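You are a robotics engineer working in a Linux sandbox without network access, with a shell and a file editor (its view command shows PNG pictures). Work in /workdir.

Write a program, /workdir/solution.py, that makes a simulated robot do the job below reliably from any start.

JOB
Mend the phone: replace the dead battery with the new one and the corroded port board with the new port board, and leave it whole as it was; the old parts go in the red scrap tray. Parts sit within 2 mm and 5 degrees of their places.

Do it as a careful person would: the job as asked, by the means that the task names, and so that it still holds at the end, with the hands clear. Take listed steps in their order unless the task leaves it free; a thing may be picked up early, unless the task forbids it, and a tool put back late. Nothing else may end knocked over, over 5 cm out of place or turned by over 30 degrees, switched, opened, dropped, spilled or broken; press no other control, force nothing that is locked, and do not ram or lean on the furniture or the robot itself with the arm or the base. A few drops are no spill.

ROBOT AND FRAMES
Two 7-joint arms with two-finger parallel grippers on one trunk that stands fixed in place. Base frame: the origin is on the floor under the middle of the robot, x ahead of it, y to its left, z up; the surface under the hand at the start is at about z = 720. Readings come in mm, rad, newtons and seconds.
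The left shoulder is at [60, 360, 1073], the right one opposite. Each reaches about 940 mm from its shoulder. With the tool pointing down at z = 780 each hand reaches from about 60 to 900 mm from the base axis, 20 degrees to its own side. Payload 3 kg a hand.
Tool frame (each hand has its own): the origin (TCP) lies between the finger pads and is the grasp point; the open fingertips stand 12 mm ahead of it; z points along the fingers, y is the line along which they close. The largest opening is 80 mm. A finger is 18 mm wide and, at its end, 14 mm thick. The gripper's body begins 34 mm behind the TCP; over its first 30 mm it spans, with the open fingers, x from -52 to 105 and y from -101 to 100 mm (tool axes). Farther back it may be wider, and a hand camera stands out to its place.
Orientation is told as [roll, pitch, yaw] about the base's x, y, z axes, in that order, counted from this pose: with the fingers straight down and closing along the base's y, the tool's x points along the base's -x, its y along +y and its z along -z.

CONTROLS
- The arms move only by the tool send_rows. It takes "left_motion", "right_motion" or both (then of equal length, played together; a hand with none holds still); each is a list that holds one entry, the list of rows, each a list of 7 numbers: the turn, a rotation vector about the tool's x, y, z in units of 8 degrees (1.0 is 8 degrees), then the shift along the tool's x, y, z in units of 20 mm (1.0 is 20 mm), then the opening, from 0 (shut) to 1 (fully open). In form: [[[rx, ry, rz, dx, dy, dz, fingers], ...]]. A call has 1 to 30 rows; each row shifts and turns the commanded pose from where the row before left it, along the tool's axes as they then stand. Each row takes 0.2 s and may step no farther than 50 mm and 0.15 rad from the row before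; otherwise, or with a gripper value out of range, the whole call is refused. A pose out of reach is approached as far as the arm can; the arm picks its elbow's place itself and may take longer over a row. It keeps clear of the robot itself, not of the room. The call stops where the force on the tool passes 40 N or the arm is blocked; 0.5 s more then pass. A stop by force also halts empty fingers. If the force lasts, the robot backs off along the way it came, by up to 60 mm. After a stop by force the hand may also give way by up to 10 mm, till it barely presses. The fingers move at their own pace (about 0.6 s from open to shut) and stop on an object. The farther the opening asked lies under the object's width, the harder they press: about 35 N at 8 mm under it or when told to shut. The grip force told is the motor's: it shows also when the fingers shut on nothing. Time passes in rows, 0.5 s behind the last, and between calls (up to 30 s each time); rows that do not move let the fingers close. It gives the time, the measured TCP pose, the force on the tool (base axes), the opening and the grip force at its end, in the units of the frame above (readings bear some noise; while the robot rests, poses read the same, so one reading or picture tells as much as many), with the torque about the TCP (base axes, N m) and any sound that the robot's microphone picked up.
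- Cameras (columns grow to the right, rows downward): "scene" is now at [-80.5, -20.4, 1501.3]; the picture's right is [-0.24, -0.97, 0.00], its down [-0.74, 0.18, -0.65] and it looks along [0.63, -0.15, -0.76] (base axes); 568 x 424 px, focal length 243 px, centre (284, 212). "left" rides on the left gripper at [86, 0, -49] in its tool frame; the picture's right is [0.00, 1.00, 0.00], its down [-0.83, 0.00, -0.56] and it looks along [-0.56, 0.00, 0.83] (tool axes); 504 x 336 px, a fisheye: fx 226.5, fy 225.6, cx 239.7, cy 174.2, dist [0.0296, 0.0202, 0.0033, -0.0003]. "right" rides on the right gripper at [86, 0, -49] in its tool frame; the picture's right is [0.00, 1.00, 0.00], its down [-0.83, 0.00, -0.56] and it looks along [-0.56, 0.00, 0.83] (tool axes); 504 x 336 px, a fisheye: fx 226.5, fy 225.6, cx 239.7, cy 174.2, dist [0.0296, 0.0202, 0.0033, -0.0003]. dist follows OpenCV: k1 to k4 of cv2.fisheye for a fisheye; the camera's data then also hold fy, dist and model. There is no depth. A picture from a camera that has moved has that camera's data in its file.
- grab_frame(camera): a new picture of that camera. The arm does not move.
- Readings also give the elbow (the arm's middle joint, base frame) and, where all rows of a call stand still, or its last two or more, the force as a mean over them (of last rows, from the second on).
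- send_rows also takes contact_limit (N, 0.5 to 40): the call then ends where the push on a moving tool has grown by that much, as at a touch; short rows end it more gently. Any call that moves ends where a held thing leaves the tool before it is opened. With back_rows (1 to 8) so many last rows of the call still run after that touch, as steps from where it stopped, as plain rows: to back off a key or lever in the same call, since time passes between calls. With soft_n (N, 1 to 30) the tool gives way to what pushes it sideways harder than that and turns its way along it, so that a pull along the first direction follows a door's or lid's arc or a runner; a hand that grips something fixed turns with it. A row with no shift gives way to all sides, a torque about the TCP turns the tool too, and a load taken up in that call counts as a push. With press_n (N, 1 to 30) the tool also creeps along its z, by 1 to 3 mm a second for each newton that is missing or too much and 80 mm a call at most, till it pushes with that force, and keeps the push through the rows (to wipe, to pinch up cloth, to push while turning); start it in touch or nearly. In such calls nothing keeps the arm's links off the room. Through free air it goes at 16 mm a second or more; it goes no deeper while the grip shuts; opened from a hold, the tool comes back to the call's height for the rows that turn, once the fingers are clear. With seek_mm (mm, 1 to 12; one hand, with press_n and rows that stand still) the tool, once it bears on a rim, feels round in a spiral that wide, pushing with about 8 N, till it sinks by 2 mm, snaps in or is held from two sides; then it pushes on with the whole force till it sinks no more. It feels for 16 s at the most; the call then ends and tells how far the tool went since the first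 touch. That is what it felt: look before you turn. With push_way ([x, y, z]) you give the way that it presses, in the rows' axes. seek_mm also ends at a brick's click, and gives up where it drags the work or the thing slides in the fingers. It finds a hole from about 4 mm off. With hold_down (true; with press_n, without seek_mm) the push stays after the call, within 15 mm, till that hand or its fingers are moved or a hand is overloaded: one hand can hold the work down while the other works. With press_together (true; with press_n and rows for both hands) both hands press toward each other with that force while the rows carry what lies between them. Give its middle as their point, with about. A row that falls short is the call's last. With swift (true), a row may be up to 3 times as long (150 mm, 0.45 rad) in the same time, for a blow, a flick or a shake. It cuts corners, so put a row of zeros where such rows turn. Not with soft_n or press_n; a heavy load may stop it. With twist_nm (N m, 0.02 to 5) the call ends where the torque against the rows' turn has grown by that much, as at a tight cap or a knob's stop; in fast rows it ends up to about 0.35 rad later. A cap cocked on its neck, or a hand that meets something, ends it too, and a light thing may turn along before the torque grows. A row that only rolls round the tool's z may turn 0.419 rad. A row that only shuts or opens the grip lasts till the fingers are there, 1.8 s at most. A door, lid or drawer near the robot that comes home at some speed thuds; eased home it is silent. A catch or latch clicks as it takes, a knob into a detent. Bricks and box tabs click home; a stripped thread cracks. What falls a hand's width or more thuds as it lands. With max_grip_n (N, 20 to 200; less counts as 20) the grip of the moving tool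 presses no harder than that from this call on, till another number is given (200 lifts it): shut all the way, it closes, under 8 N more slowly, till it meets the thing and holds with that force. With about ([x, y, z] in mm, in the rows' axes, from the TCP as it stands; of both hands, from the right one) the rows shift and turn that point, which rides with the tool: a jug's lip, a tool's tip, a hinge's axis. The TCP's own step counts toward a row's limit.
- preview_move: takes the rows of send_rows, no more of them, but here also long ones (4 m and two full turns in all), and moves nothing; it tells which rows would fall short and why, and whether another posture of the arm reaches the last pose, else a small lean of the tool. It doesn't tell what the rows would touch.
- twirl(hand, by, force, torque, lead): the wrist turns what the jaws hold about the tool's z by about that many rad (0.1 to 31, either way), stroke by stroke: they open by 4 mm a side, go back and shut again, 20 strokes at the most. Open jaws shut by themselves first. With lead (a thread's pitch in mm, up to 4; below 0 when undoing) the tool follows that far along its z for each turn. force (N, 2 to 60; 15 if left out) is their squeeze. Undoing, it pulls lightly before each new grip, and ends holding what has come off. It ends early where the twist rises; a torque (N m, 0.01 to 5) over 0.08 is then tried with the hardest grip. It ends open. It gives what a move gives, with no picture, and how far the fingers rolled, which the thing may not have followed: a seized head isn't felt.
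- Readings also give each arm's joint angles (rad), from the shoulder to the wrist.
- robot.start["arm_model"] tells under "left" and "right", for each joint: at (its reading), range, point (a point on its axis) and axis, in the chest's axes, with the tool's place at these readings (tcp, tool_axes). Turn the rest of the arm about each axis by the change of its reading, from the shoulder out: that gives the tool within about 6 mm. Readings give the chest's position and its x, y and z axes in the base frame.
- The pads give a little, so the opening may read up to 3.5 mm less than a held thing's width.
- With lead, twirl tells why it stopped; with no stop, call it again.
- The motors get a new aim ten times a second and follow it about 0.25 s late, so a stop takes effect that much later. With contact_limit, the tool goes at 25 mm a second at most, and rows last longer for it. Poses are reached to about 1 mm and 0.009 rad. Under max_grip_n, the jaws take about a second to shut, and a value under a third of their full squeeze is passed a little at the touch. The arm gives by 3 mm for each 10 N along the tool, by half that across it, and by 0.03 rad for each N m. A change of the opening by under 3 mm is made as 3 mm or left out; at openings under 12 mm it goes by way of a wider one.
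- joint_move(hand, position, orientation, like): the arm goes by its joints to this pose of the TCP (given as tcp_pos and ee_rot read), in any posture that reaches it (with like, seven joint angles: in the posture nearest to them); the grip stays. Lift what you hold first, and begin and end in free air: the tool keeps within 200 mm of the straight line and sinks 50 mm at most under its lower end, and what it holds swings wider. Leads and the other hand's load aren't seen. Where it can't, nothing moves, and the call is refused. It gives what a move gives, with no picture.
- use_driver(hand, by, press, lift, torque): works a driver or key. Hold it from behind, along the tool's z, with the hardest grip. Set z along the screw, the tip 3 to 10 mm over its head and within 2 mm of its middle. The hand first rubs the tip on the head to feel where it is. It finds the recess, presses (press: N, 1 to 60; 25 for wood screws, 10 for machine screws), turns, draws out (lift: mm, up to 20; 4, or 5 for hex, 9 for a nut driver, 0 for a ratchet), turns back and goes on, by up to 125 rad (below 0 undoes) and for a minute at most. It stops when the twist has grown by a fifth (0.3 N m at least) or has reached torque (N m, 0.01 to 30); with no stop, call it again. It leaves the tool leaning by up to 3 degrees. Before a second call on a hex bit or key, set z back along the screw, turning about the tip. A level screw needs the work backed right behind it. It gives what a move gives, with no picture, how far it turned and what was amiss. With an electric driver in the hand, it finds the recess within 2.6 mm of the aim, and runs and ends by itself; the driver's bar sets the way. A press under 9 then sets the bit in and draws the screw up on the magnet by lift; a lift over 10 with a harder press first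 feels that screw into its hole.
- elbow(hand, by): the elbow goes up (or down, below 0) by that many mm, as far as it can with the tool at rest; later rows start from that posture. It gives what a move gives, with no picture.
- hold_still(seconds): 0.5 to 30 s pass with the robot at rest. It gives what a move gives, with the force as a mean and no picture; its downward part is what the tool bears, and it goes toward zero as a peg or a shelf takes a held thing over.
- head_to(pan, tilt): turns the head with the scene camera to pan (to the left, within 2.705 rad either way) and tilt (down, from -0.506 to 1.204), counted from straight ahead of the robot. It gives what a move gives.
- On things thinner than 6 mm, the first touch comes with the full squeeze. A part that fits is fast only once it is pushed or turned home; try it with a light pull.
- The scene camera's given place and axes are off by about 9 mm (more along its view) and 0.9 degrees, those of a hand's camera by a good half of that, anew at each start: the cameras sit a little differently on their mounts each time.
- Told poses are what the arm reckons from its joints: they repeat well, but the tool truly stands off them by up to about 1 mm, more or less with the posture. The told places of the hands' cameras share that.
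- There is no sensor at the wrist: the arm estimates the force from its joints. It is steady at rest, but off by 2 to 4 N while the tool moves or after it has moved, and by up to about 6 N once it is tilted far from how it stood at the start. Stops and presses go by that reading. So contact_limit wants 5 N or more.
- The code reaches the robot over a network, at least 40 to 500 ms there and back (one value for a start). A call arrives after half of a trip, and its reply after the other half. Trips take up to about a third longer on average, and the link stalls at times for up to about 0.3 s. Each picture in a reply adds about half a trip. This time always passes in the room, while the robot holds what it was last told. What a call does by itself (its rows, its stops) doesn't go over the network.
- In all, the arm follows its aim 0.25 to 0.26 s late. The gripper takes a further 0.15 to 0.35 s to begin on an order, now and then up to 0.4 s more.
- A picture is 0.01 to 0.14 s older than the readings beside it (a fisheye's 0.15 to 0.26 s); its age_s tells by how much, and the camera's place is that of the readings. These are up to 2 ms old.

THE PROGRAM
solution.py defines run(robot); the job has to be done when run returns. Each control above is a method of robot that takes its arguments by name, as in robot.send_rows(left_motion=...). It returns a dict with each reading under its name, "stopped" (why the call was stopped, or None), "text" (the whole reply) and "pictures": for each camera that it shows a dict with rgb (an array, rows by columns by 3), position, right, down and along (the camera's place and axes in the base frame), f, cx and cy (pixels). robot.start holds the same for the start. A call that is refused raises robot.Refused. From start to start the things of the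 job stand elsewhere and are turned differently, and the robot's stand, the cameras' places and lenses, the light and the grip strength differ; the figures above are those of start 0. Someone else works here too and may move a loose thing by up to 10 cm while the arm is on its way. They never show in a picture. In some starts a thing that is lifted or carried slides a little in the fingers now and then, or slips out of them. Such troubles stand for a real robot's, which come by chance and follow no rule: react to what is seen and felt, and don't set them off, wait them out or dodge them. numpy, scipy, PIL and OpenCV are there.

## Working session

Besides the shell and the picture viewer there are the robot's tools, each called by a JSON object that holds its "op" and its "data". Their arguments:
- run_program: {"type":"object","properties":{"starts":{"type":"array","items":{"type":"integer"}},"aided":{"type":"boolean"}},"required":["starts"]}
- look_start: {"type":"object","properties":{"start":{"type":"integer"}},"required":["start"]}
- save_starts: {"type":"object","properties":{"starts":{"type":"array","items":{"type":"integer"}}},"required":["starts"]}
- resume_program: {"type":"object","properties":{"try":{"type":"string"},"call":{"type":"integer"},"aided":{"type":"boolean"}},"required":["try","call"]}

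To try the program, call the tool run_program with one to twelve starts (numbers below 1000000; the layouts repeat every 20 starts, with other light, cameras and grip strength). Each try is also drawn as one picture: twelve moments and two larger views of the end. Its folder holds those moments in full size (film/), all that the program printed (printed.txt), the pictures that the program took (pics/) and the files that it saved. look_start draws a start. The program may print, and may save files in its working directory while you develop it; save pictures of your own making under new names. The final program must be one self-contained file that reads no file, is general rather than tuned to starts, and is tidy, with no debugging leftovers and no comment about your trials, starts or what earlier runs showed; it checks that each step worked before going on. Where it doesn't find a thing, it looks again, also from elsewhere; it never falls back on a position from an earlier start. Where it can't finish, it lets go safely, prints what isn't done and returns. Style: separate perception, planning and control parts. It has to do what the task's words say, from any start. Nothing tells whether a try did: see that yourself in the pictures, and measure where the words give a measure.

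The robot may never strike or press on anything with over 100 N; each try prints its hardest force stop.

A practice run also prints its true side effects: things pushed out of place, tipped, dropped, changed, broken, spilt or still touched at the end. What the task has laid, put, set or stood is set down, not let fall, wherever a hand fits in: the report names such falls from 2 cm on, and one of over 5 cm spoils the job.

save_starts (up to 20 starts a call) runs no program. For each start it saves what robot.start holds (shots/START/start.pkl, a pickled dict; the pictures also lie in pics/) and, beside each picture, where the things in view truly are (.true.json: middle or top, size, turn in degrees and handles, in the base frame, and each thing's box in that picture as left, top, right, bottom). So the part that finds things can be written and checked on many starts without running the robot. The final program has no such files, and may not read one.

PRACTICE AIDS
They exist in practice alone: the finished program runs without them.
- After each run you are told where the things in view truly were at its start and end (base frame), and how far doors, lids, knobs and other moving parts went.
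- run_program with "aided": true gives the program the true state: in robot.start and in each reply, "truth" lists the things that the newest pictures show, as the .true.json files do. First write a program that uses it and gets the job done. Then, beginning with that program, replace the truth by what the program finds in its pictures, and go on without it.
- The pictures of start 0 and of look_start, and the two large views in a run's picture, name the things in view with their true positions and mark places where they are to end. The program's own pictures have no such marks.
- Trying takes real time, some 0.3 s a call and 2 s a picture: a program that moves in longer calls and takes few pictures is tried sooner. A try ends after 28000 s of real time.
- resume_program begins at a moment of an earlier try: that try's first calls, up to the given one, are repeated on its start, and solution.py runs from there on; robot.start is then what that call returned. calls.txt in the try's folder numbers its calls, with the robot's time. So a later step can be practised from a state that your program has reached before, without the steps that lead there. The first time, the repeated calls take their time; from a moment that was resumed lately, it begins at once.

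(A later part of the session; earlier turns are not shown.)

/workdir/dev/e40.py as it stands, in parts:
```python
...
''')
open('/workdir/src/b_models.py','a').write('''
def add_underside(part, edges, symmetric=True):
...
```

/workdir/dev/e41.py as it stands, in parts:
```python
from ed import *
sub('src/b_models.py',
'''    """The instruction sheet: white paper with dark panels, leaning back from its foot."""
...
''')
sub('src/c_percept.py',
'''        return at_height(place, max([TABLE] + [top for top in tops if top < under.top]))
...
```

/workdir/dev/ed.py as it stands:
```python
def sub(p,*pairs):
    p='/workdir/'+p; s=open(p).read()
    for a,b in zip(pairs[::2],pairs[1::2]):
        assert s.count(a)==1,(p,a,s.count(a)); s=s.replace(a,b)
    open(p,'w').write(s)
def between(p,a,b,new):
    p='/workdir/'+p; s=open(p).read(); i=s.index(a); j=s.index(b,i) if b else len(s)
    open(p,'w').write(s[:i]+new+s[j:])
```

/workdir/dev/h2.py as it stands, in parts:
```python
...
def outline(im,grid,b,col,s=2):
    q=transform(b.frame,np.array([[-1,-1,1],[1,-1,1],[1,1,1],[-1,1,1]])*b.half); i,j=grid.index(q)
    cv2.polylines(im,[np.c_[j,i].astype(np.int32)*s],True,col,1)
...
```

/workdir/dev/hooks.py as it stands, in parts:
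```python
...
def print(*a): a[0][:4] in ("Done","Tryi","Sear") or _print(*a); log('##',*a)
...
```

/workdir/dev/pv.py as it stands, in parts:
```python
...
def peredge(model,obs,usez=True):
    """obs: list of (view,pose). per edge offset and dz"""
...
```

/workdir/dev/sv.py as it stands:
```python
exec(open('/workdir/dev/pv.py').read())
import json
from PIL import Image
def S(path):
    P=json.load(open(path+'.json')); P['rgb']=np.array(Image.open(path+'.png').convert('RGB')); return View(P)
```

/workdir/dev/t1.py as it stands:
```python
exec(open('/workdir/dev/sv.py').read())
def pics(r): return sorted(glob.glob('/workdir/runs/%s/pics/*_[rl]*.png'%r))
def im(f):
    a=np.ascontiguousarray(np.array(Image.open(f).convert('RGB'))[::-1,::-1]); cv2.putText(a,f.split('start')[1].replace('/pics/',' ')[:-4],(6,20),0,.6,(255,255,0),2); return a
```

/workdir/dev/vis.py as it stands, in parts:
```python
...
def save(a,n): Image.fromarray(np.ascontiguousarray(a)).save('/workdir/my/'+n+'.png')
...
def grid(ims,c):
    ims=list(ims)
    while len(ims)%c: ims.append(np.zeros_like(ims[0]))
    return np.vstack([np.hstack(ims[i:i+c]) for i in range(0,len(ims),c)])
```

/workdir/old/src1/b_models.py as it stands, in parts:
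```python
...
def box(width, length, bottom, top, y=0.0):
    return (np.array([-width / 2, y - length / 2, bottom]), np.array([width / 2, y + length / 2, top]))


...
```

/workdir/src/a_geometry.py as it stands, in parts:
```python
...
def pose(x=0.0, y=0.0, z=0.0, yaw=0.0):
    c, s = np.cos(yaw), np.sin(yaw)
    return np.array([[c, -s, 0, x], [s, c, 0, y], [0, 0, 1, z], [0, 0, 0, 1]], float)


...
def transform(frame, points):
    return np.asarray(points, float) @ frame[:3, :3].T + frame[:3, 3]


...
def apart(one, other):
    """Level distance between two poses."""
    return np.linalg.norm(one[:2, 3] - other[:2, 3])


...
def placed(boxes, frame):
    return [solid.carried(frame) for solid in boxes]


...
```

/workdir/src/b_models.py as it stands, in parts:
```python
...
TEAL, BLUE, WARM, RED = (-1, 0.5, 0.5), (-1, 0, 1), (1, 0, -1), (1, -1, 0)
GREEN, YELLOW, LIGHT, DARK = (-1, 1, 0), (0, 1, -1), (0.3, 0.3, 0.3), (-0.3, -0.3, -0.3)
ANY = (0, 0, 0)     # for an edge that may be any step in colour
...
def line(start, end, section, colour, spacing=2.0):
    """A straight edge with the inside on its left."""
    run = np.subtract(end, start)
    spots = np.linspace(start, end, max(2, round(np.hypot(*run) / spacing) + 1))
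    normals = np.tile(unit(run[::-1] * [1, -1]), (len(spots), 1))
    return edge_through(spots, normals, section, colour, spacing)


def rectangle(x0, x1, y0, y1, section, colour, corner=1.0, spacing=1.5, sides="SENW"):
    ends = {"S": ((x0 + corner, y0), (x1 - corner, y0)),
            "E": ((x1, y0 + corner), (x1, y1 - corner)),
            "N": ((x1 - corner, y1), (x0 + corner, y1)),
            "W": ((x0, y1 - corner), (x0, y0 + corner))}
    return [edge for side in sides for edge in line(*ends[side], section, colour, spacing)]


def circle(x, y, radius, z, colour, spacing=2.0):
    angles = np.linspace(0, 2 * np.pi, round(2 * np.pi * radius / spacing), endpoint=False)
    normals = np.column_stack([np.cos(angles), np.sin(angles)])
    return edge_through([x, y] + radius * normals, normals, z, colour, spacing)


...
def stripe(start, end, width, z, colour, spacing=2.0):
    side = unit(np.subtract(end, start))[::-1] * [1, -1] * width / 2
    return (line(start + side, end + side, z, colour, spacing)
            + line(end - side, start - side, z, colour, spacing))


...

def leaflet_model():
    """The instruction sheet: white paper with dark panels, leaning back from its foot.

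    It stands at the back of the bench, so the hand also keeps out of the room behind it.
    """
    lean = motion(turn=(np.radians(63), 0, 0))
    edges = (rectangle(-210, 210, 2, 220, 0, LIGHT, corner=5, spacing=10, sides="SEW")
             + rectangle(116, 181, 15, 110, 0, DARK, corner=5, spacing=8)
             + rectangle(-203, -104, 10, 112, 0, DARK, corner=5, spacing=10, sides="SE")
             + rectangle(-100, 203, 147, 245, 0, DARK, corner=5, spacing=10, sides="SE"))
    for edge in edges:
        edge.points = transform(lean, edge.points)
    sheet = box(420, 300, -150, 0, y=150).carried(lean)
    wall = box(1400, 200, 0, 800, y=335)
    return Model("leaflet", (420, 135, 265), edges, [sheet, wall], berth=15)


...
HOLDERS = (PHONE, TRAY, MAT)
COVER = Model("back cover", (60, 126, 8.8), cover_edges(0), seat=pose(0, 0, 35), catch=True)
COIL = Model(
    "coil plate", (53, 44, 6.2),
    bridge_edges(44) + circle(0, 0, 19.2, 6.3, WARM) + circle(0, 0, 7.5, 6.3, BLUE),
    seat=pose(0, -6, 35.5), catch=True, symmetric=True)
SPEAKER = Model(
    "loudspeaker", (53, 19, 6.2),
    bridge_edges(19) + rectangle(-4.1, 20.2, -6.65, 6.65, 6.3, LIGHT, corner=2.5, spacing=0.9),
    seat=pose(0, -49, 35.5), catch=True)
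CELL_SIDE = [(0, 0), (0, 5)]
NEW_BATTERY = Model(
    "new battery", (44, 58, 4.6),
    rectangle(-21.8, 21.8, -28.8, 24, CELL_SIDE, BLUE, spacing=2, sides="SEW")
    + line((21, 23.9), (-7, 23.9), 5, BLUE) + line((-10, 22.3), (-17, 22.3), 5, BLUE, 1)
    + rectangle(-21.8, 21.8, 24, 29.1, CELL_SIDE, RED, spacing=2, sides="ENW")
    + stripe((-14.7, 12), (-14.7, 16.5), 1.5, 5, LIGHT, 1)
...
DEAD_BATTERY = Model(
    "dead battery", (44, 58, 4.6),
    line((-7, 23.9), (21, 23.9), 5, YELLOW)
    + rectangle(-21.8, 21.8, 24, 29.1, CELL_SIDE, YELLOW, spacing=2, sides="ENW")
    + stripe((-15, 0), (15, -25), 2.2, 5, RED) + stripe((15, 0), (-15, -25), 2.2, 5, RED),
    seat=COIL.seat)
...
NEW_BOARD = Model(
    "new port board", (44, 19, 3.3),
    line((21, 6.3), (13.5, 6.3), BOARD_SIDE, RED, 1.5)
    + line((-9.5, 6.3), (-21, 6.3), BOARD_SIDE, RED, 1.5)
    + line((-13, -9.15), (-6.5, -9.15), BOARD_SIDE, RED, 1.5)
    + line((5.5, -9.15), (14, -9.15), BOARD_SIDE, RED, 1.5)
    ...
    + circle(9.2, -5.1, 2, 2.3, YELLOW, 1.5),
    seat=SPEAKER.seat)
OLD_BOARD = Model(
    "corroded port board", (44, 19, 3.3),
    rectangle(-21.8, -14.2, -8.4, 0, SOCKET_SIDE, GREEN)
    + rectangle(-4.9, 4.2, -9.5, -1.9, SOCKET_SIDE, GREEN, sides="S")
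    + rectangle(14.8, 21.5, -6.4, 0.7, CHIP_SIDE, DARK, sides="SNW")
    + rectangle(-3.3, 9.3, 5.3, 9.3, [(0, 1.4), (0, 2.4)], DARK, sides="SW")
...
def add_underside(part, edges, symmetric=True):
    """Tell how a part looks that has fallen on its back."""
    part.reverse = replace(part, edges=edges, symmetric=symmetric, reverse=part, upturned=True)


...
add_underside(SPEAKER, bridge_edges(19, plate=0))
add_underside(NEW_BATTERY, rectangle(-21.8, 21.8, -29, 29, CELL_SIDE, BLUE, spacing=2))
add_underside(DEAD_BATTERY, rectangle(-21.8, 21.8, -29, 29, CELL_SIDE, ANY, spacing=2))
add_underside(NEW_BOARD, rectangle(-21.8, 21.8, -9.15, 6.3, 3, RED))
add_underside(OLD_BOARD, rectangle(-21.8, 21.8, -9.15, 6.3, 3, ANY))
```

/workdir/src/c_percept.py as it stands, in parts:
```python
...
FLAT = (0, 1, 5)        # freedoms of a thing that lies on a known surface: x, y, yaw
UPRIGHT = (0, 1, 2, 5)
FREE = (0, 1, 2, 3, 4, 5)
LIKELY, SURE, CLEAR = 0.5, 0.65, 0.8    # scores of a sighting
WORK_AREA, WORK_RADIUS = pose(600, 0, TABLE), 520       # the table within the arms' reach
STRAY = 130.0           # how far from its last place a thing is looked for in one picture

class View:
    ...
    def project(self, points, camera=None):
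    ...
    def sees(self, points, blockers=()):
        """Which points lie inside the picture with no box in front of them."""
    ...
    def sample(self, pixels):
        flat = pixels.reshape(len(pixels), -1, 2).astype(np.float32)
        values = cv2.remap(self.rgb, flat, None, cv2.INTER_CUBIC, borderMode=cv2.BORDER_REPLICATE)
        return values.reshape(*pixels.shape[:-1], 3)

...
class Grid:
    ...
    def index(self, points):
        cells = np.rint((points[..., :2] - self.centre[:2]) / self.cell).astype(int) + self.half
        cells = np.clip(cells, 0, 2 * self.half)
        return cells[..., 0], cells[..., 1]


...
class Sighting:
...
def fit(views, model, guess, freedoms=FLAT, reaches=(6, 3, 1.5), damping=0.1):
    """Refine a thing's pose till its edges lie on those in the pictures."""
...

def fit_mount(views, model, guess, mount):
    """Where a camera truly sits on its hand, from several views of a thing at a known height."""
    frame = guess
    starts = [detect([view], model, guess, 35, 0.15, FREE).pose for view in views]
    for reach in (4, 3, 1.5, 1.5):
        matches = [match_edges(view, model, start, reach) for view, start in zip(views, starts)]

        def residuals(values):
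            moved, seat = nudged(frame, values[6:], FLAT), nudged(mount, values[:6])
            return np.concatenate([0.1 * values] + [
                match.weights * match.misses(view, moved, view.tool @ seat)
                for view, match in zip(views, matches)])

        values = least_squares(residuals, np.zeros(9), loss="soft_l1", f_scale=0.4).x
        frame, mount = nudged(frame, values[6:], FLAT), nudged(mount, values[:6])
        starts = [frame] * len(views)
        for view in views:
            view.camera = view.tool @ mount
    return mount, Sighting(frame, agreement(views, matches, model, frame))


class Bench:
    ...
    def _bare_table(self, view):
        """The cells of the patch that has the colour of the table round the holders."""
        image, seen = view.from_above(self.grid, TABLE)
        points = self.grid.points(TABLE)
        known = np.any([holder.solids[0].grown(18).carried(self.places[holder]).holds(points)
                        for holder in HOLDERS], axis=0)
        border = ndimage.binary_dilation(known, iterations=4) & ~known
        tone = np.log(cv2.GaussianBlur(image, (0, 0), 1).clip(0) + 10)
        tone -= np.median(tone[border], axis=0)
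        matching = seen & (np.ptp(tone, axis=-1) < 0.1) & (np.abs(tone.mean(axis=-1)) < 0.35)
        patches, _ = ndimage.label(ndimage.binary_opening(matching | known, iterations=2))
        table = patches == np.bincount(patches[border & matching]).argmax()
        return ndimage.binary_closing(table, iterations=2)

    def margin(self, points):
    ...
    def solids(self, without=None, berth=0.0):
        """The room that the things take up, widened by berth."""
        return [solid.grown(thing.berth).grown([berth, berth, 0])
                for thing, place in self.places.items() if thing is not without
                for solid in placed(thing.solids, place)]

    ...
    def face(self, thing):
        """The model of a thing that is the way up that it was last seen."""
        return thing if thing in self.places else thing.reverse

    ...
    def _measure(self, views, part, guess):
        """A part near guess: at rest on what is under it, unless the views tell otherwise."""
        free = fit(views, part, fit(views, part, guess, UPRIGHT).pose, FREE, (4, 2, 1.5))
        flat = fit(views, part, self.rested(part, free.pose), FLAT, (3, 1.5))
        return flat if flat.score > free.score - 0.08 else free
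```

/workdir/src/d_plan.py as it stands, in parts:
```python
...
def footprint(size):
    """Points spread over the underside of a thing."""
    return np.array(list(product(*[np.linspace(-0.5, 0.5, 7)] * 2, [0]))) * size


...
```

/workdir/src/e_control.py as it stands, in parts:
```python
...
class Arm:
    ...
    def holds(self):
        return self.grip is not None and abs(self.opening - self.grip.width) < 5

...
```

```bash
cd /workdir; sed -n 126,146p runs/034_start15/log.txt | cut -c1-330; sed -n 319,345p runs/034_start15/log.txt | grep -E "SPOT|truth"| cut -c1-130; sed -n 345,475p runs/034_start15/log.txt | grep -E "SPOT|truth|PLAN"| cut -c1-100|head -30; sed -n 80,94p runs/034_start7/log.txt | cut -c1-140
```

```text
101 t210 r n21 [ 640.   -12.6 1053.9] [89.9 45.1 -0.1] o43.1 g17 F[ 1.1 -3.3  1.4]   
   truth new battery [ 640.   -2. 1053.   -2.   91.]
102 t213 l JM [ 640.   160.3 1053.2] off [0.1 0.4 0.2] [ 0.28  0.21  0.05  1.84 -0.02  1.09  0.34] [ 200.  315. 1365.] o37.2 
103 t218 l n21 [ 639.6   45.6 1053.2] [-90.1 -45.    0.2] o76.1 g0 F[1.5 1.2 0.1]   
104 t222 l n17 [ 640.2    6.3 1053. ] [-90.1 -45.    0.2] o76.1 g0 F[1.3 2.  1. ]   
105 t225 l n4 [ 640.     5.6 1053. ] [-90.1 -45.    0.2] o57.4 g16 F[0.3 3.3 0.9]   
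106 t227 r n3 [ 639.8  -11.9 1054. ] [90.  45.1 -0.1] o80.1 g0 F[ 0.7 -3.7  1.9]   
107 t232 r n23 [ 639.7 -160.2 1054.3] [0.3 0.1 0. ] o80.1 g0 F[-1.9  0.5 -1.4]   
108 t234 r JM [ 389.9 -360.1 1114.3] off [0.  0.  0.4] [ 0.04 -0.73 -0.03  2.62 -0.02  1.25  0.02] [ -89. -369. 1364.] o80.1 
109 t239 l n21 [ 639.8  160.  1052.9] [ 0.1 -0.1  0. ] o57.4 g16 F[-0.2  2.1  0.2]   
   truth new battery [ 640.  160. 1045.    0.  179.]
110 t246 l n28 [367.6  54.3 769.6] [ 0.1 -0.1  0. ] o57.4 g17 F[0.  1.3 0.1]   
   truth new battery [368.  54. 762.   0. 179.]
111 t248 l n10 [367.3  54.  739.9] [ 0.1 -0.1  0. ] o57.4 g17 F[-0.6  1.  -0.5] CL  
   truth new battery [368.  54. 732.   0. 179.]
112 t249 l n2 [367.2  54.  740.1] [ 0.1 -0.1  0. ] o57.4 g16 F[-0.6  1.1 -0.4]   
113 t253 l n22 [367.7  54.5 732.4] [ 0.  -0.1  0. ] o57.4 g16 F[-1.   2.   0.3] CL  STOP stopped in row 15 (left hand): the force on the tool passed its limit at 40 N (the readings are from after the stop); the commanded pose is now the measured one
   truth new battery [368.  55. 725.   0. 179.]
114 t254 l n3 [368.1  54.4 734. ] [ 0.  -0.1  0. ] o76.3 g0 F[-0.6  1.5 -0.6]   
115 t259 l n20 [ 639.8  160.6 1060.6] [ 0.  -0.1  0. ] o76.3 g0 F[-1.   0.5 -1.8]   
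116 t261 l JM [ 389.9  360.1 1113.7] off [0.  0.2 0.7] [ 0.04 -0.73 -0.03  2.62 -0.02  1.25  0.02] [ -88.  368. 1364.] o76.3 
  SPOT 278 corroded port board 0.54 [728.  -65.1 742.1  27.    6.  174. ] vs guess [ 95.  -87.4  22.1  84.1]  7.3s
  SPOT 284 corroded port board 0.43 [638.9 -21.7 720.    0.    0.  -45.9] vs guess [ 94.9 -35.8   4.5 145. ]  5.9s
  SPOT 287 corroded port board 0.55 [538.1 -46.2 730.7  -0.7   6.1  83.7] vs guess [113.5 102.5  10.7  -6.2]  5.8s
  SPOT 293 corroded port board 0.40 [ 570.9  -50.8  757.1    0.     0.  -162. ] vs guess [ -3.7 -33.
  SPOT 296 corroded port board 0.56 [561.3 -67.5 748.4  -5.4  -1.4 178.8] vs guess [92.3 79.2 28.4 8
  SPOT 302 corroded port board 0.46 [564.2 -11.2 757.1   3.3   2.2 -53.4] vs guess [ -1.5 -56.9   3.
  SPOT 305 corroded port board 0.65 [572.8 -37.9 729.1   5.3   3.7 -94.9] vs guess [122.   67.8   9.
  SPOT 311 corroded port board 0.43 [555.8  11.2 757.8   4.    6.3 138.3] vs guess [ -49.2  -18.7   
  SPOT 315 corroded port board 0.53 [581.  -49.4 731.    6.1 -28.  175.8] vs guess [110.4  59.6  11.
  SPOT 322 corroded port board 0.45 [545.3   2.8 757.8   2.1  -2.4 -42.6] vs guess [ 47.4 -48.7  10.
  SPOT 325 corroded port board 0.66 [553.3 -71.4 746.    1.9  -2.9 178.4] vs guess [88.4 87.2 26.  8
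  SPOT 331 corroded port board 0.50 [571.5  -4.2 760.1   0.    0.  139.4] vs guess [-15.6 -67.1  17.
  SPOT 337 corroded port board 0.44 [571.4  -0.7 757.1   0.    0.  134.1] vs guess [ 2.5 -2.6 -3.  -
  SPOT 337 corroded port board 0.95 [564.4 -82.6 746.5   5.1   9.2   2.2] vs guess [ 77.2  76.1  26.
  SPOT 337 corroded port board 0.95 [ 598.8 -157.   757.    -1.6   -9.3   89.4] vs guess [ 2.9 41.5 
  SPOT 337 corroded port board 0.94 [ 648.4 -177.9  723.3    0.     0.    89.9] vs guess [-18.   -8.
  SPOT 337 corroded port board 0.96 [564.5 -84.8 735.3   0.    0.    0.3] vs guess [ 75.   76.   15.
  SPOT 337 corroded port board 1.00 [727.4 -42.1 729.   -0.6  -1.1  89.8] vs guess [118.  -86.8   9.
  SPOT 343 corroded port board 0.87 [819.1  53.2 741.9  -8.8   1.8  87.8] vs guess [ 95.9 -91.6  10.
  SPOT 378 corroded port board 0.88 [757.5 -58.9 740.2  -2.2  -0.4   0.7] vs guess [-114.3   57.4   
  SPOT 387 corroded port board 0.99 [949.2 -85.5 722.7   8.6  -1.9  93.9] vs guess [191.3 -28.2 -20.
71 t152 r n6 [ 632.4 -129.5  787.8] [  -0.1    0.  -174.4] o80.0 g0 F[ 0.1 -1.3 -0.5]   
72 t153 r n1 [ 632.5 -129.6  787.8] [  -0.1    0.  -174.5] o80.0 g0 F[ 0.1 -1.3 -0.5]   
73 pic right
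74 t155 r n6 [ 638.1 -184.7  787.6] [  -0.1    0.  -174.4] o80.0 g0 F[-0.9 -0.4 -1. ]   
75 t156 r n1 [ 638.1 -184.6  787.6] [  -0.1    0.  -174.4] o80.0 g0 F[-0.8 -0.4 -1. ]   
76 pic right
  SPOT 76 new port board 0.99 [ 697.3 -150.8  731.    -0.2   -0.5  -84.1] vs guess [-0.1  0.1  1.   0.4]  0.1s
  PLAN new port board Handover [0.  0.  0.9 0.  0.  0. ] 0.0 10 [ 639.7    0.9 1053.1   90.   -45.     0. ] 0.0s
77 t159 r n5 [ 697.4 -150.7  770.4] [   0.4   -0.3 -174. ] o54.0 g0 F[-0.4 -0.4  0.3]   
78 t161 r n7 [ 697.6 -150.9  752.3] [   0.4   -0.2 -174. ] o54.0 g0 F[-0.3 -1.3 -0.9] CL  
79 t162 r n2 [ 697.6 -150.8  751.3] [   0.4   -0.2 -174. ] o54.0 g0 F[-0.5 -1.1 -0.8]   
80 t165 r n12 [ 697.5 -151.1  745.3] [   0.4   -0.2 -174. ] o54.0 g0 F[-0.2 -1.8 -0.8] CL  
81 t169 r n4 [ 697.5 -151.2  745.5] [   0.3   -0.2 -174. ] o0.0 g24 F[ 0.  -1.9 -0.9]   
   truth new port board [ 697. -142.  732.  -93.    0.]
## Trying again: the new port board is not held; the fingers are 0 mm apart.
```

```bash
cd /workdir; grep -h "not held" runs/02[1-9]*/printed.txt runs/030*/printed.txt | sort | uniq -c; cat > dev/t7.py <<'E'
exec(open('/workdir/dev/t1.py').read())
PARTS=(COVER,COIL,SPEAKER,NEW_BATTERY,DEAD_BATTERY,NEW_BOARD,OLD_BOARD)
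RUNS=['032_start4','034_start7','034_start15','033_start10','032_start10','019_start212','019_start210','019_start215']
def views(run): return [(int(f[-7:-4]),W(run,int(f[-7:-4]))) for f in sorted(glob.glob('/workdir/runs/%s/p*.pkl'%run))]
def tp(v,part):
    t=v.P['truth'].get(part.name)
    if t is None or t[4]<170 or t[2]>726: return None
    return pose(t[0],t[1],720,np.radians(t[3]+180))
if __name__=='__main__' and len(sys.argv)==1:
  ims=[]; VV={r:views(r) for r in RUNS[:4]}
  for part in (COVER,NEW_BATTERY,DEAD_BATTERY,NEW_BOARD,OLD_BOARD):
    for run in RUNS[:4]:
        L=[(np.linalg.norm(tp(v,part)[:3,3]-v.camera[:3,3]),n,v) for n,v in VV[run] if tp(v,part) is not None and v.sees(transform(tp(v,part),footprint(part.size))).all()]
        if not L: ims.append(np.zeros((240,360,3),np.uint8)); continue
        v=min(L)[2]; T=tp(v,part); s=min(330/part.width,200/part.length)
        u,w=np.meshgrid((np.arange(360)-179.5)/s,(119.5-np.arange(240))/s)
        ims.append(v.sample(v.project(transform(T,np.dstack([u,w,u*0+part.height])))).clip(0,255).astype(np.uint8))
  save(grid(ims,4),'a')
E
python3 dev/t7.py
```

```text
      1 Trying again: the coil plate is not held; the fingers are 47 mm apart.
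      2 Trying again: the loudspeaker is not held; the fingers are 0 mm apart.
      2 Trying again: the loudspeaker is not held; the fingers are 1 mm apart.
```

View /workdir/my/a.png

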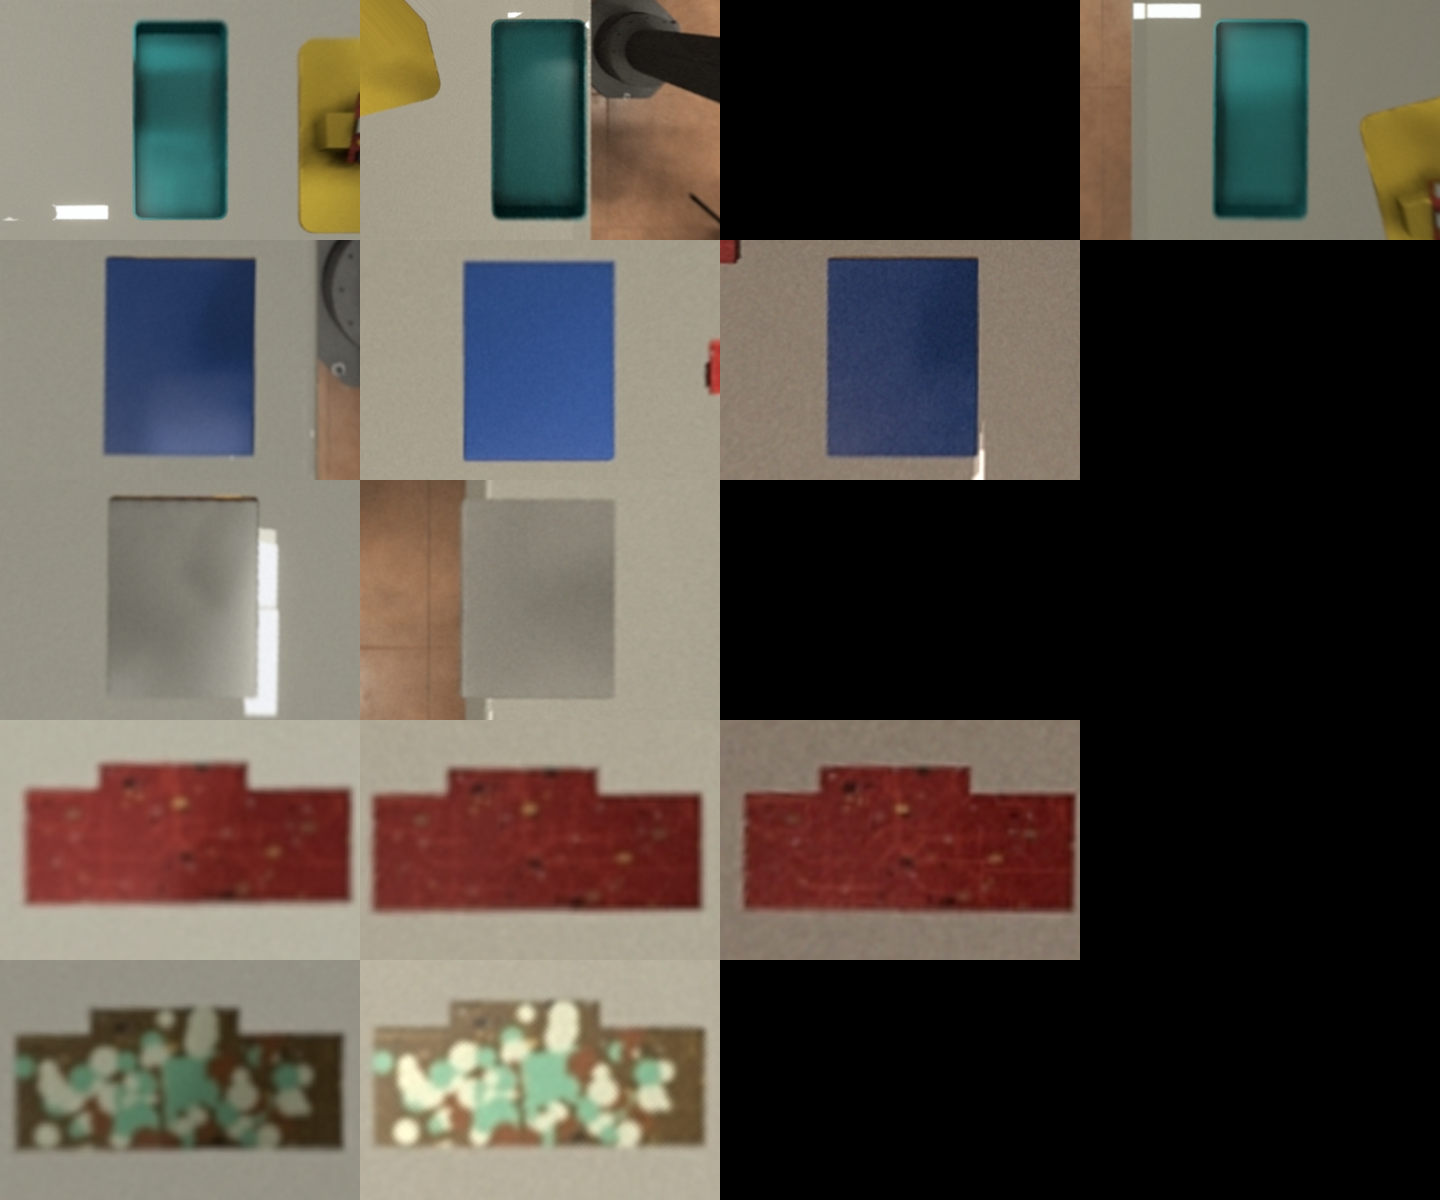

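```bash
cd /workdir; cat > dev/e44.py <<'E'
from ed import *
between('src/b_models.py','add_underside(NEW_BOARD',None,'''add_underside(NEW_BOARD, board_back_edges(RED), symmetric=False)
add_underside(OLD_BOARD, board_back_edges(YELLOW) + stripe((3.1, 4.8), (3.1, 8), 4.2, 3, LIGHT, 1)
              + circle(-1.9, 7.9, 1.3, 3, LIGHT, 1) + circle(-17.9, -7.7, 1.7, 3, LIGHT, 1)
              + circle(8.3, -2.3, 1.9, 3, LIGHT, 1) + line((-19, 1), (-18.5, -2.5), 3, LIGHT, 1)
              + rectangle(13, 17.5, -5, 1.8, 3, LIGHT, spacing=1), symmetric=False)

''')
sub('src/b_models.py','def leaflet_model():','''def board_back_edges(colour):
    """The outline of an upturned port board, with its tab."""
    return (rectangle(-21.8, 21.8, -9.4, 6, 3, colour, spacing=3, sides="SEW")
            + rectangle(-12, 7.6, 6, 9.4, 3, colour, spacing=3, sides="ENW")
            + line((21, 6), (9, 6), 3, colour, 3) + line((-13, 6), (-21, 6), 3, colour, 3))


def leaflet_model():''')
E
cd dev; python3 e44.py; cd ..; cat > dev/t8.py <<'E'
import sys; sys.argv.append('x')
exec(open('/workdir/dev/t7.py').read())
VV={r:views(r) for r in RUNS}
alt={'blue2':replace(DEAD_BATTERY.reverse,edges=rectangle(-21.8, 21.8, -29, 29, CELL_SIDE, (-1,-1,2), spacing=2))}
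for name,m in [(p.name,p.reverse) for p in PARTS]+list(alt.items()):
    near,far,front,obs=[],[],[],[]
    for run in RUNS:
        for n,v in VV[run]:
            T=tp(v,m)
            if T is None or not v.P['state']['arms'][v.P['state']['side']][2] or not v.sees(transform(T,footprint(m.size)),[s for h in HOLDERS for s in placed(h.solids,B(v).places[h])]).all(): continue
            d=np.linalg.norm(T[:3,3]-v.camera[:3,3])
            if d>290 or apart(T,v.camera)>0.65*d: continue
            s=fit([v],m,T,FLAT,(3,1.5)); (near if d<180 else far).append(s.score)
            if d<180: obs.append((v,s.pose)); front.append(max(fit([v],m.reverse,s.pose@pose(yaw=y),FLAT,(3,1.5)).score for y in (0,np.pi)))
    q=lambda a:np.percentile(a,[0,25,50,100]) if len(a) else None
    print(name,len(near),q(near),len(far),q(far),'front',q(front))
    if m.reverse is OLD_BOARD: peredge(m,obs,False)
E
python3 dev/t8.py
```

```text
back cover 18 [0.64 0.87 1.   1.  ] 3 [0.55 0.77 0.99 1.  ] front [0.33 0.34 0.43 0.62]
coil plate 19 [1. 1. 1. 1.] 15 [0.62 1.   1.   1.  ] front [0.25 0.26 0.26 0.28]
loudspeaker 24 [0.75 1.   1.   1.  ] 3 [1. 1. 1. 1.] front [0.14 0.2  0.23 0.49]
new battery 13 [0.5  0.53 0.64 0.78] 0 None front [0.33 0.39 0.51 0.67]
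dead battery 11 [0.72 0.91 0.93 1.  ] 9 [0.69 0.77 0.85 1.  ] front [0.  0.  0.  0.2]
new port board 22 [0.98 1.   1.   1.  ] 16 [0.98 1.   1.   1.  ] front [0.39 0.42 0.45 0.58]
corroded port board 26 [0.71 0.83 0.92 0.98] 26 [0.79 0.89 0.95 0.99] front [0.23 0.3  0.33 0.43]
[ 0.  -9.4  3. ] [ 0. -1.] off,dz [ 0.09 -0.  ] n 346 res 0.41 -> 0.38
[21.8 -1.7  3. ] [ 1. -0.] off,dz [ 0. -0.] n 105 res 0.36 -> 0.36
[-21.8  -1.7   3. ] [-1. -0.] off,dz [ 0.24 -0.  ] n 118 res 0.49 -> 0.33
[7.6 7.7 3. ] [ 1. -0.] off,dz [ 0.11 -0.  ] n 34 res 0.40 -> 0.51
[-2.2  9.4  3. ] [0. 1.] off,dz [-0.1  0. ] n 144 res 0.48 -> 0.50
[-12.    7.7   3. ] [-1. -0.] off,dz [-0.12  0.  ] n 30 res 0.40 -> 0.38
[15.  6.  3.] [0. 1.] off,dz [-0.3  0. ] n 115 res 0.53 -> 0.43
[-17.   6.   3.] [0. 1.] off,dz [-0.1  0. ] n 98 res 0.28 -> 0.32
[5.2 6.4 3. ] [ 1. -0.] off,dz [-0.12  0.  ] n 104 res 0.16 -> 0.14
[1.  6.4 3. ] [-1. -0.] off,dz [0.02 0.  ] n 104 res 0.32 -> 0.30
[-1.9  7.9  3. ] ring off,dz [-0.31  0.    0.07  0.07] n 206 res 0.52 -> 0.16
[-17.9  -7.7   3. ] ring off,dz [-0.22  0.    0.04  0.24] n 286 res 0.29 -> 0.14
[ 8.3 -2.3  3. ] ring off,dz [0.04 0.   0.15 0.27] n 312 res 0.31 -> 0.20
[-18.8  -0.8   3. ] [-1. -0.] off,dz [-0.01  0.  ] n 130 res 0.19 -> 0.20
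[15.2 -5.   3. ] [ 0. -1.] off,dz [-0.12  0.  ] n 78 res 0.24 -> 0.10
[17.5 -1.6  3. ] [ 1. -0.] off,dz [-0.14  0.  ] n 156 res 0.50 -> 0.59
[15.2  1.8  3. ] [0. 1.] off,dz [-0.11  0.  ] n 78 res 0.15 -> 0.13
[13.  -1.6  3. ] [-1. -0.] off,dz [-0.01 -0.  ] n 156 res 0.32 -> 0.32
blue2 11 [0.46 0.54 0.7  0.87] 9 [0.49 0.64 0.66 0.71] front [0.  0.  0.  0.2]
```

```bash
cd /workdir; sed -i 's/if m.reverse is OLD_BOARD: peredge(m,obs,False)/if name in ("new battery","dead battery"): peredge(m,obs,True); name[0]=="n" and save(grid([draw(v,[(m,T)],size=(480,420)) for v,T in obs[:12:2]],3),"a")/' dev/t8.py; python3 dev/t8.py | grep -A4 battery
```

```text
new battery 13 [0.5  0.53 0.64 0.78] 0 None front [0.33 0.39 0.51 0.67]
[  0. -29.   5.] [ 0. -1.] off,dz [-0.33 -2.01] n 265 res 2.08 -> 0.20
[21.8  0.   5. ] [ 1. -0.] off,dz [-0.14 -0.51] n 377 res 0.28 -> 0.19
[ 0. 29.  5.] [0. 1.] off,dz [-0.15 -1.22] n 286 res 0.10 -> 0.16
[-21.8   0.    5. ] [-1. -0.] off,dz [-0.19 -0.91] n 377 res 0.45 -> 0.23
dead battery 11 [0.72 0.91 0.93 1.  ] 9 [0.69 0.77 0.85 1.  ] front [0.  0.  0.  0.2]
[  0. -29.   5.] [ 0. -1.] off,dz [-0.3  -0.34] n 232 res 0.59 -> 0.22
[21.8  0.   5. ] [ 1. -0.] off,dz [-0.05  0.08] n 318 res 0.20 -> 0.15
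[ 0. 29.  5.] [0. 1.] off,dz [-0.13 -0.19] n 242 res 0.23 -> 0.12
[-21.8   0.    5. ] [-1. -0.] off,dz [-0.06 -0.21] n 318 res 0.28 -> 0.27
```

View /workdir/my/a.png

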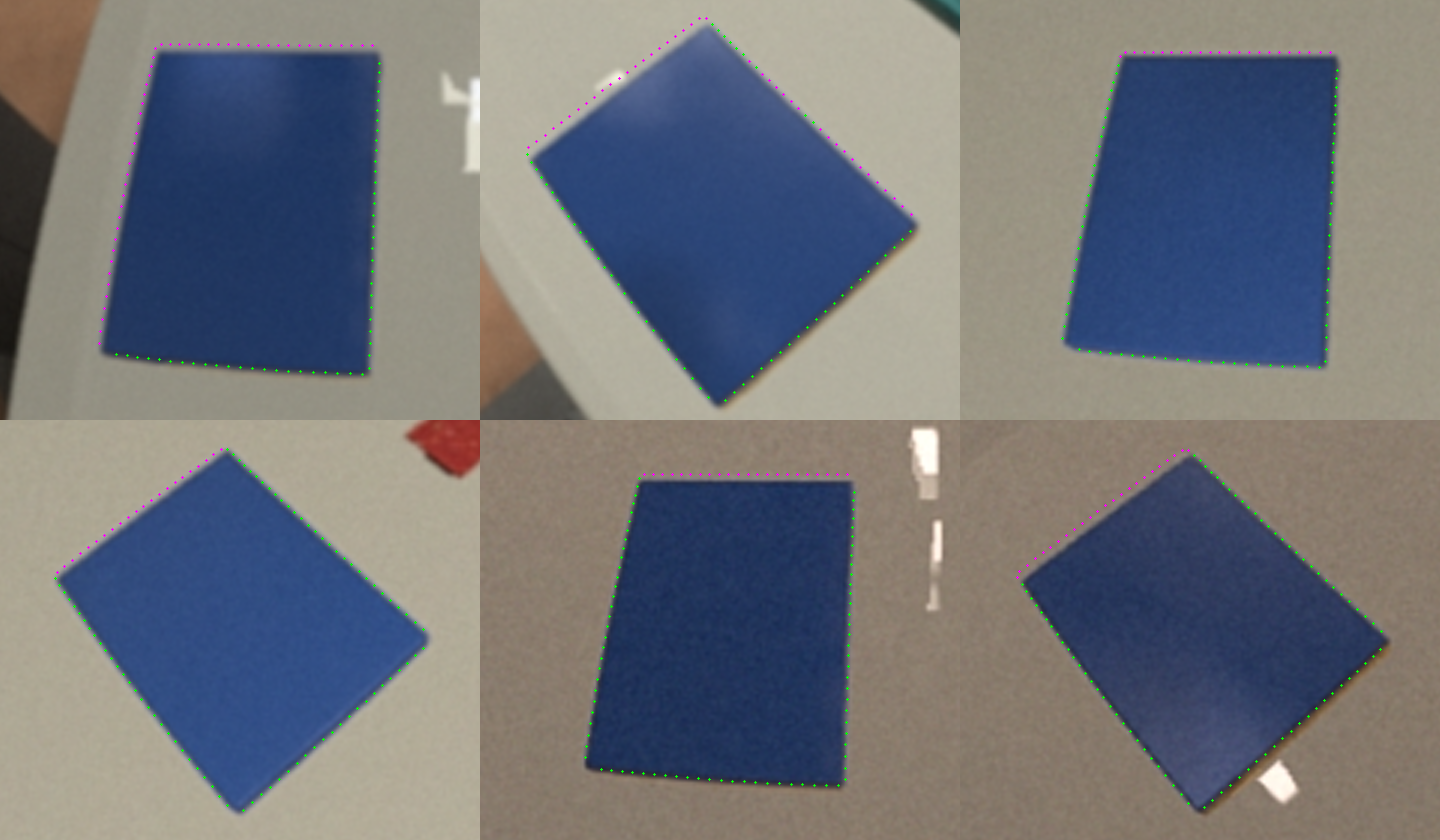

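```bash
cd /workdir; cat > dev/e45.py <<'E'
from ed import *
sub('src/b_models.py','rectangle(-21.8, 21.8, -29, 29, CELL_SIDE, BLUE, spacing=2))','rectangle(-21.7, 21.7, -28.7, 28.7, [(0, 0), (0, 4)], BLUE, spacing=2))',
'rectangle(-21.8, 21.8, -29, 29, CELL_SIDE, ANY, spacing=2)','rectangle(-21.7, 21.7, -28.7, 28.7, CELL_SIDE, ANY, spacing=2)',
'circle(-1.9, 7.9, 1.3, 3, LIGHT, 1) + circle(-17.9, -7.7, 1.7, 3','circle(-1.9, 7.9, 1, 3, LIGHT, 1) + circle(-17.9, -7.5, 1.5, 3','circle(8.3, -2.3, 1.9','circle(8.4, -2.1, 1.9')
open('/workdir/src/b_models.py','a').write('''
@cache
def markings(part):
    """A part's top without its outline."""
    inside = box(part.width - 4, part.length - 4, 0, 20)
    return replace(part, edges=[edge for edge in part.edges if inside.holds(edge.points).any()])


''')
sub('src/c_percept.py','''        return flat if flat.score > free.score - 0.08 else free
''','''        sighting = flat if flat.score > free.score - 0.08 else free
        return sighting if shows_face(views, part, sighting.pose) else Sighting(sighting.pose, 0)
''','''def fit_mount(''','''def shows_face(views, part, place):
    """Whether a part is this way up: both faces have one outline, but only a top is marked."""
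    if not part.upturned:
        return fit(views, markings(part), place, reaches=[1.5]).score > 0.2
    tops = [top for top in PARTS if top.size == part.size]
    return all(fit(views, markings(top), place @ pose(yaw=yaw), reaches=[3, 1.5]).score < LIKELY
               for top, yaw in product(tops, (0, np.pi)))


def fit_mount(''',
'''                for thing, place in self.places.items() if thing is not without
''','''                for thing, place in self.places.items() if thing is not without
''',
'''        """The room that the things take up, widened by berth."""
''','''        """The room that the things take up, widened by berth."""
        without = without and self.face(without)
''',
'''        return ndimage.binary_closing(table, iterations=2)
''','''        table = ndimage.binary_closing(table, iterations=2)
        # The side of the table's top that faces the camera looks like more table.
        rays = points - [0, 0, TOP_THICKNESS] - view.camera[:3, 3]
        return table & table[self.grid.index(points + rays / rays[..., 2:] * TOP_THICKNESS)]
''','STRAY = 130.0','TOP_THICKNESS = 35.0\nSTRAY = 130.0')
sub('src/b_models.py','''    seat=SPEAKER.seat)


def add_underside''','''    seat=SPEAKER.seat)
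PARTS = (COVER, COIL, SPEAKER, NEW_BATTERY, DEAD_BATTERY, NEW_BOARD, OLD_BOARD)


def add_underside''')
E
cd dev; python3 e45.py; cd ..; tail -c 1500 src/b_models.py; cat > dev/t9.py <<'E'
import sys; sys.argv.append('x')
exec(open('/workdir/dev/t7.py').read())
import re
res={}
for run in RUNS+[r[14:] for r in glob.glob('/workdir/runs/02[56]_*')][::2]:
    for n,v in views(run)[::2]:
        if not v.P['state']['arms'][v.P['state']['side']][2] or v.P['hold']: continue
        for m in PARTS:
            t=v.P['truth'].get(m.name)
            if t is None or 3<t[4]<170: continue
            up=t[4]>170; T=pose(t[0],t[1],t[2]-m.height/2,np.radians(t[3]+180*up))
            d=np.linalg.norm(T[:3,3]-v.camera[:3,3])
            if d>290 or apart(T,v.camera)>0.65*d or not v.sees(transform(T,footprint(m.size))).all(): continue
            s=fit([v],m.reverse if up else m,T,UPRIGHT,(3,1.5))
            if s.score<.6: continue
            a=fit([v],markings(m),s.pose,reaches=[1.5]).score
            bk=fit([v],m.reverse,s.pose,FREE); bb=max(fit([v],markings(m),bk.pose@pose(yaw=y),reaches=[3,1.5]).score for y in (0,np.pi))
            res.setdefault((m.name,up,d>180),[]).append((a,bb))
for k in sorted(res): r=np.array(res[k]); print(*k,len(r),np.percentile(r[:,0],[0,10,50,100]),np.percentile(r[:,1],[0,10,50,100]))
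E
python3 dev/t9.py
```

```text
(-2.5, 8, 6.2, 7.9, 2.5, WARM, sides="NS")
    + circle(9.2, -5.1, 2, 2.3, WARM, 1.5) + circle(-8.4, -2.1, 1.9, 1.6, LIGHT, 1.5)
    + line((-1.5, 4), (-3.3, -1), 1.6, GREEN, 1) + line((14, 1.5), (10.5, 4.6), 1.6, GREEN, 1),
    seat=SPEAKER.seat)



def add_underside(part, edges, symmetric=True):
    """Tell how a part looks that has fallen on its back."""
    part.reverse = replace(part, edges=edges, symmetric=symmetric, reverse=part, upturned=True)


add_underside(COVER, rectangle(-29.9, 29.9, -62.9, 62.9, [(0, 2), (0, 8.8)], TEAL, 9, 4))
add_underside(COIL, bridge_edges(44, plate=0))
add_underside(SPEAKER, bridge_edges(19, plate=0))
add_underside(NEW_BATTERY, rectangle(-21.7, 21.7, -28.7, 28.7, [(0, 0), (0, 4)], BLUE, spacing=2))
add_underside(DEAD_BATTERY, rectangle(-21.7, 21.7, -28.7, 28.7, CELL_SIDE, ANY, spacing=2))
add_underside(NEW_BOARD, board_back_edges(RED), symmetric=False)
add_underside(OLD_BOARD, board_back_edges(YELLOW) + stripe((3.1, 4.8), (3.1, 8), 4.2, 3, LIGHT, 1)
              + circle(-1.9, 7.9, 1, 3, LIGHT, 1) + circle(-17.9, -7.5, 1.5, 3, LIGHT, 1)
              + circle(8.4, -2.1, 1.9, 3, LIGHT, 1) + line((-19, 1), (-18.5, -2.5), 3, LIGHT, 1)
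              + rectangle(13, 17.5, -5, 1.8, 3, LIGHT, spacing=1), symmetric=False)


@cache
def markings(part):
    """A part's top without its outline."""
    inside = box(part.width - 4, part.length - 4, 0, 20)
    return replace(part, edges=[edge for edge in part.edges if inside.holds(edge.points).any()])


back cover False False 68 [0.76 1.   1.   1.  ] [0.61 0.75 0.95 1.  ]
back cover False True 9 [0.85 0.97 1.   1.  ] [0.9 0.9 1.  1. ]
back cover True False 10 [0.   0.   0.06 0.32] [0.   0.   0.11 0.41]
back cover True True 3 [0. 0. 0. 0.] [0.05 0.06 0.1  0.1 ]
coil plate False False 88 [0.86 1.   1.   1.  ] [0.36 0.94 1.   1.  ]
coil plate False True 24 [0.8 1.  1.  1. ] [0.79 1.   1.   1.  ]
coil plate True False 12 [0. 0. 0. 0.] [0. 0. 0. 0.]
coil plate True True 9 [0. 0. 0. 0.] [0.   0.   0.   0.05]
corroded port board False False 64 [0.67 0.82 0.88 0.98] [0.34 0.53 0.76 0.93]
corroded port board False True 7 [0.55 0.58 0.72 0.91] [0.51 0.53 0.7  0.77]
corroded port board True False 14 [0.06 0.13 0.16 0.24] [0.36 0.39 0.46 0.57]
corroded port board True True 15 [0.09 0.14 0.18 0.4 ] [0.42 0.44 0.51 0.81]
dead battery False False 62 [0.82 0.87 1.   1.  ] [0.55 0.66 0.88 1.  ]
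dead battery False True 12 [0.63 0.68 0.8  1.  ] [0.65 0.68 0.74 0.93]
dead battery True False 6 [0.   0.   0.   0.03] [0.   0.   0.   0.03]
dead battery True True 5 [0.   0.   0.   0.01] [0.   0.   0.   0.03]
loudspeaker False False 97 [1. 1. 1. 1.] [0.11 0.53 0.98 1.  ]
loudspeaker False True 7 [1. 1. 1. 1.] [1. 1. 1. 1.]
loudspeaker True False 15 [0.   0.   0.   0.11] [0.02 0.07 0.16 0.34]
loudspeaker True True 2 [0.16 0.16 0.16 0.17] [0.16 0.19 0.3  0.45]
new battery False False 35 [0.63 1.   1.   1.  ] [0.14 0.37 0.72 1.  ]
new battery False True 8 [0.86 0.91 0.98 1.  ] [0.28 0.31 0.86 1.  ]
new battery True False 6 [0.   0.   0.   0.12] [0.   0.   0.02 0.16]
new port board False False 47 [0.92 0.95 1.   1.  ] [0.66 0.93 1.   1.  ]
new port board False True 3 [0.97 0.98 1.   1.  ] [0.94 0.95 0.97 1.  ]
new port board True False 13 [0.09 0.15 0.2  0.28] [0.23 0.24 0.31 0.34]
new port board True True 10 [0.18 0.22 0.3  0.36] [0.23 0.3  0.32 0.43]Traceback (most recent call last):
  File "/workdir/dev/e45.py", line 40, in <module>
    sub('src/b_models.py','''    seat=SPEAKER.seat)
    ~~~^^^^^^^^^^^^^^^^^^^^^^^^^^^^^^^^^^^^^^^^^^^^
    
    
    ...<4 lines>...
    
    
    def add_underside''')
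    ^^^^^^^^^^^^^^^^^^^^^
  File "/workdir/dev/ed.py", line 4, in sub
    assert s.count(a)==1,(p,a,s.count(a)); s=s.replace(a,b)
           ^^^^^^^^^^^^^
AssertionError: ('/workdir/src/b_models.py', '    seat=SPEAKER.seat)\n\n\ndef add_underside', 0)
```

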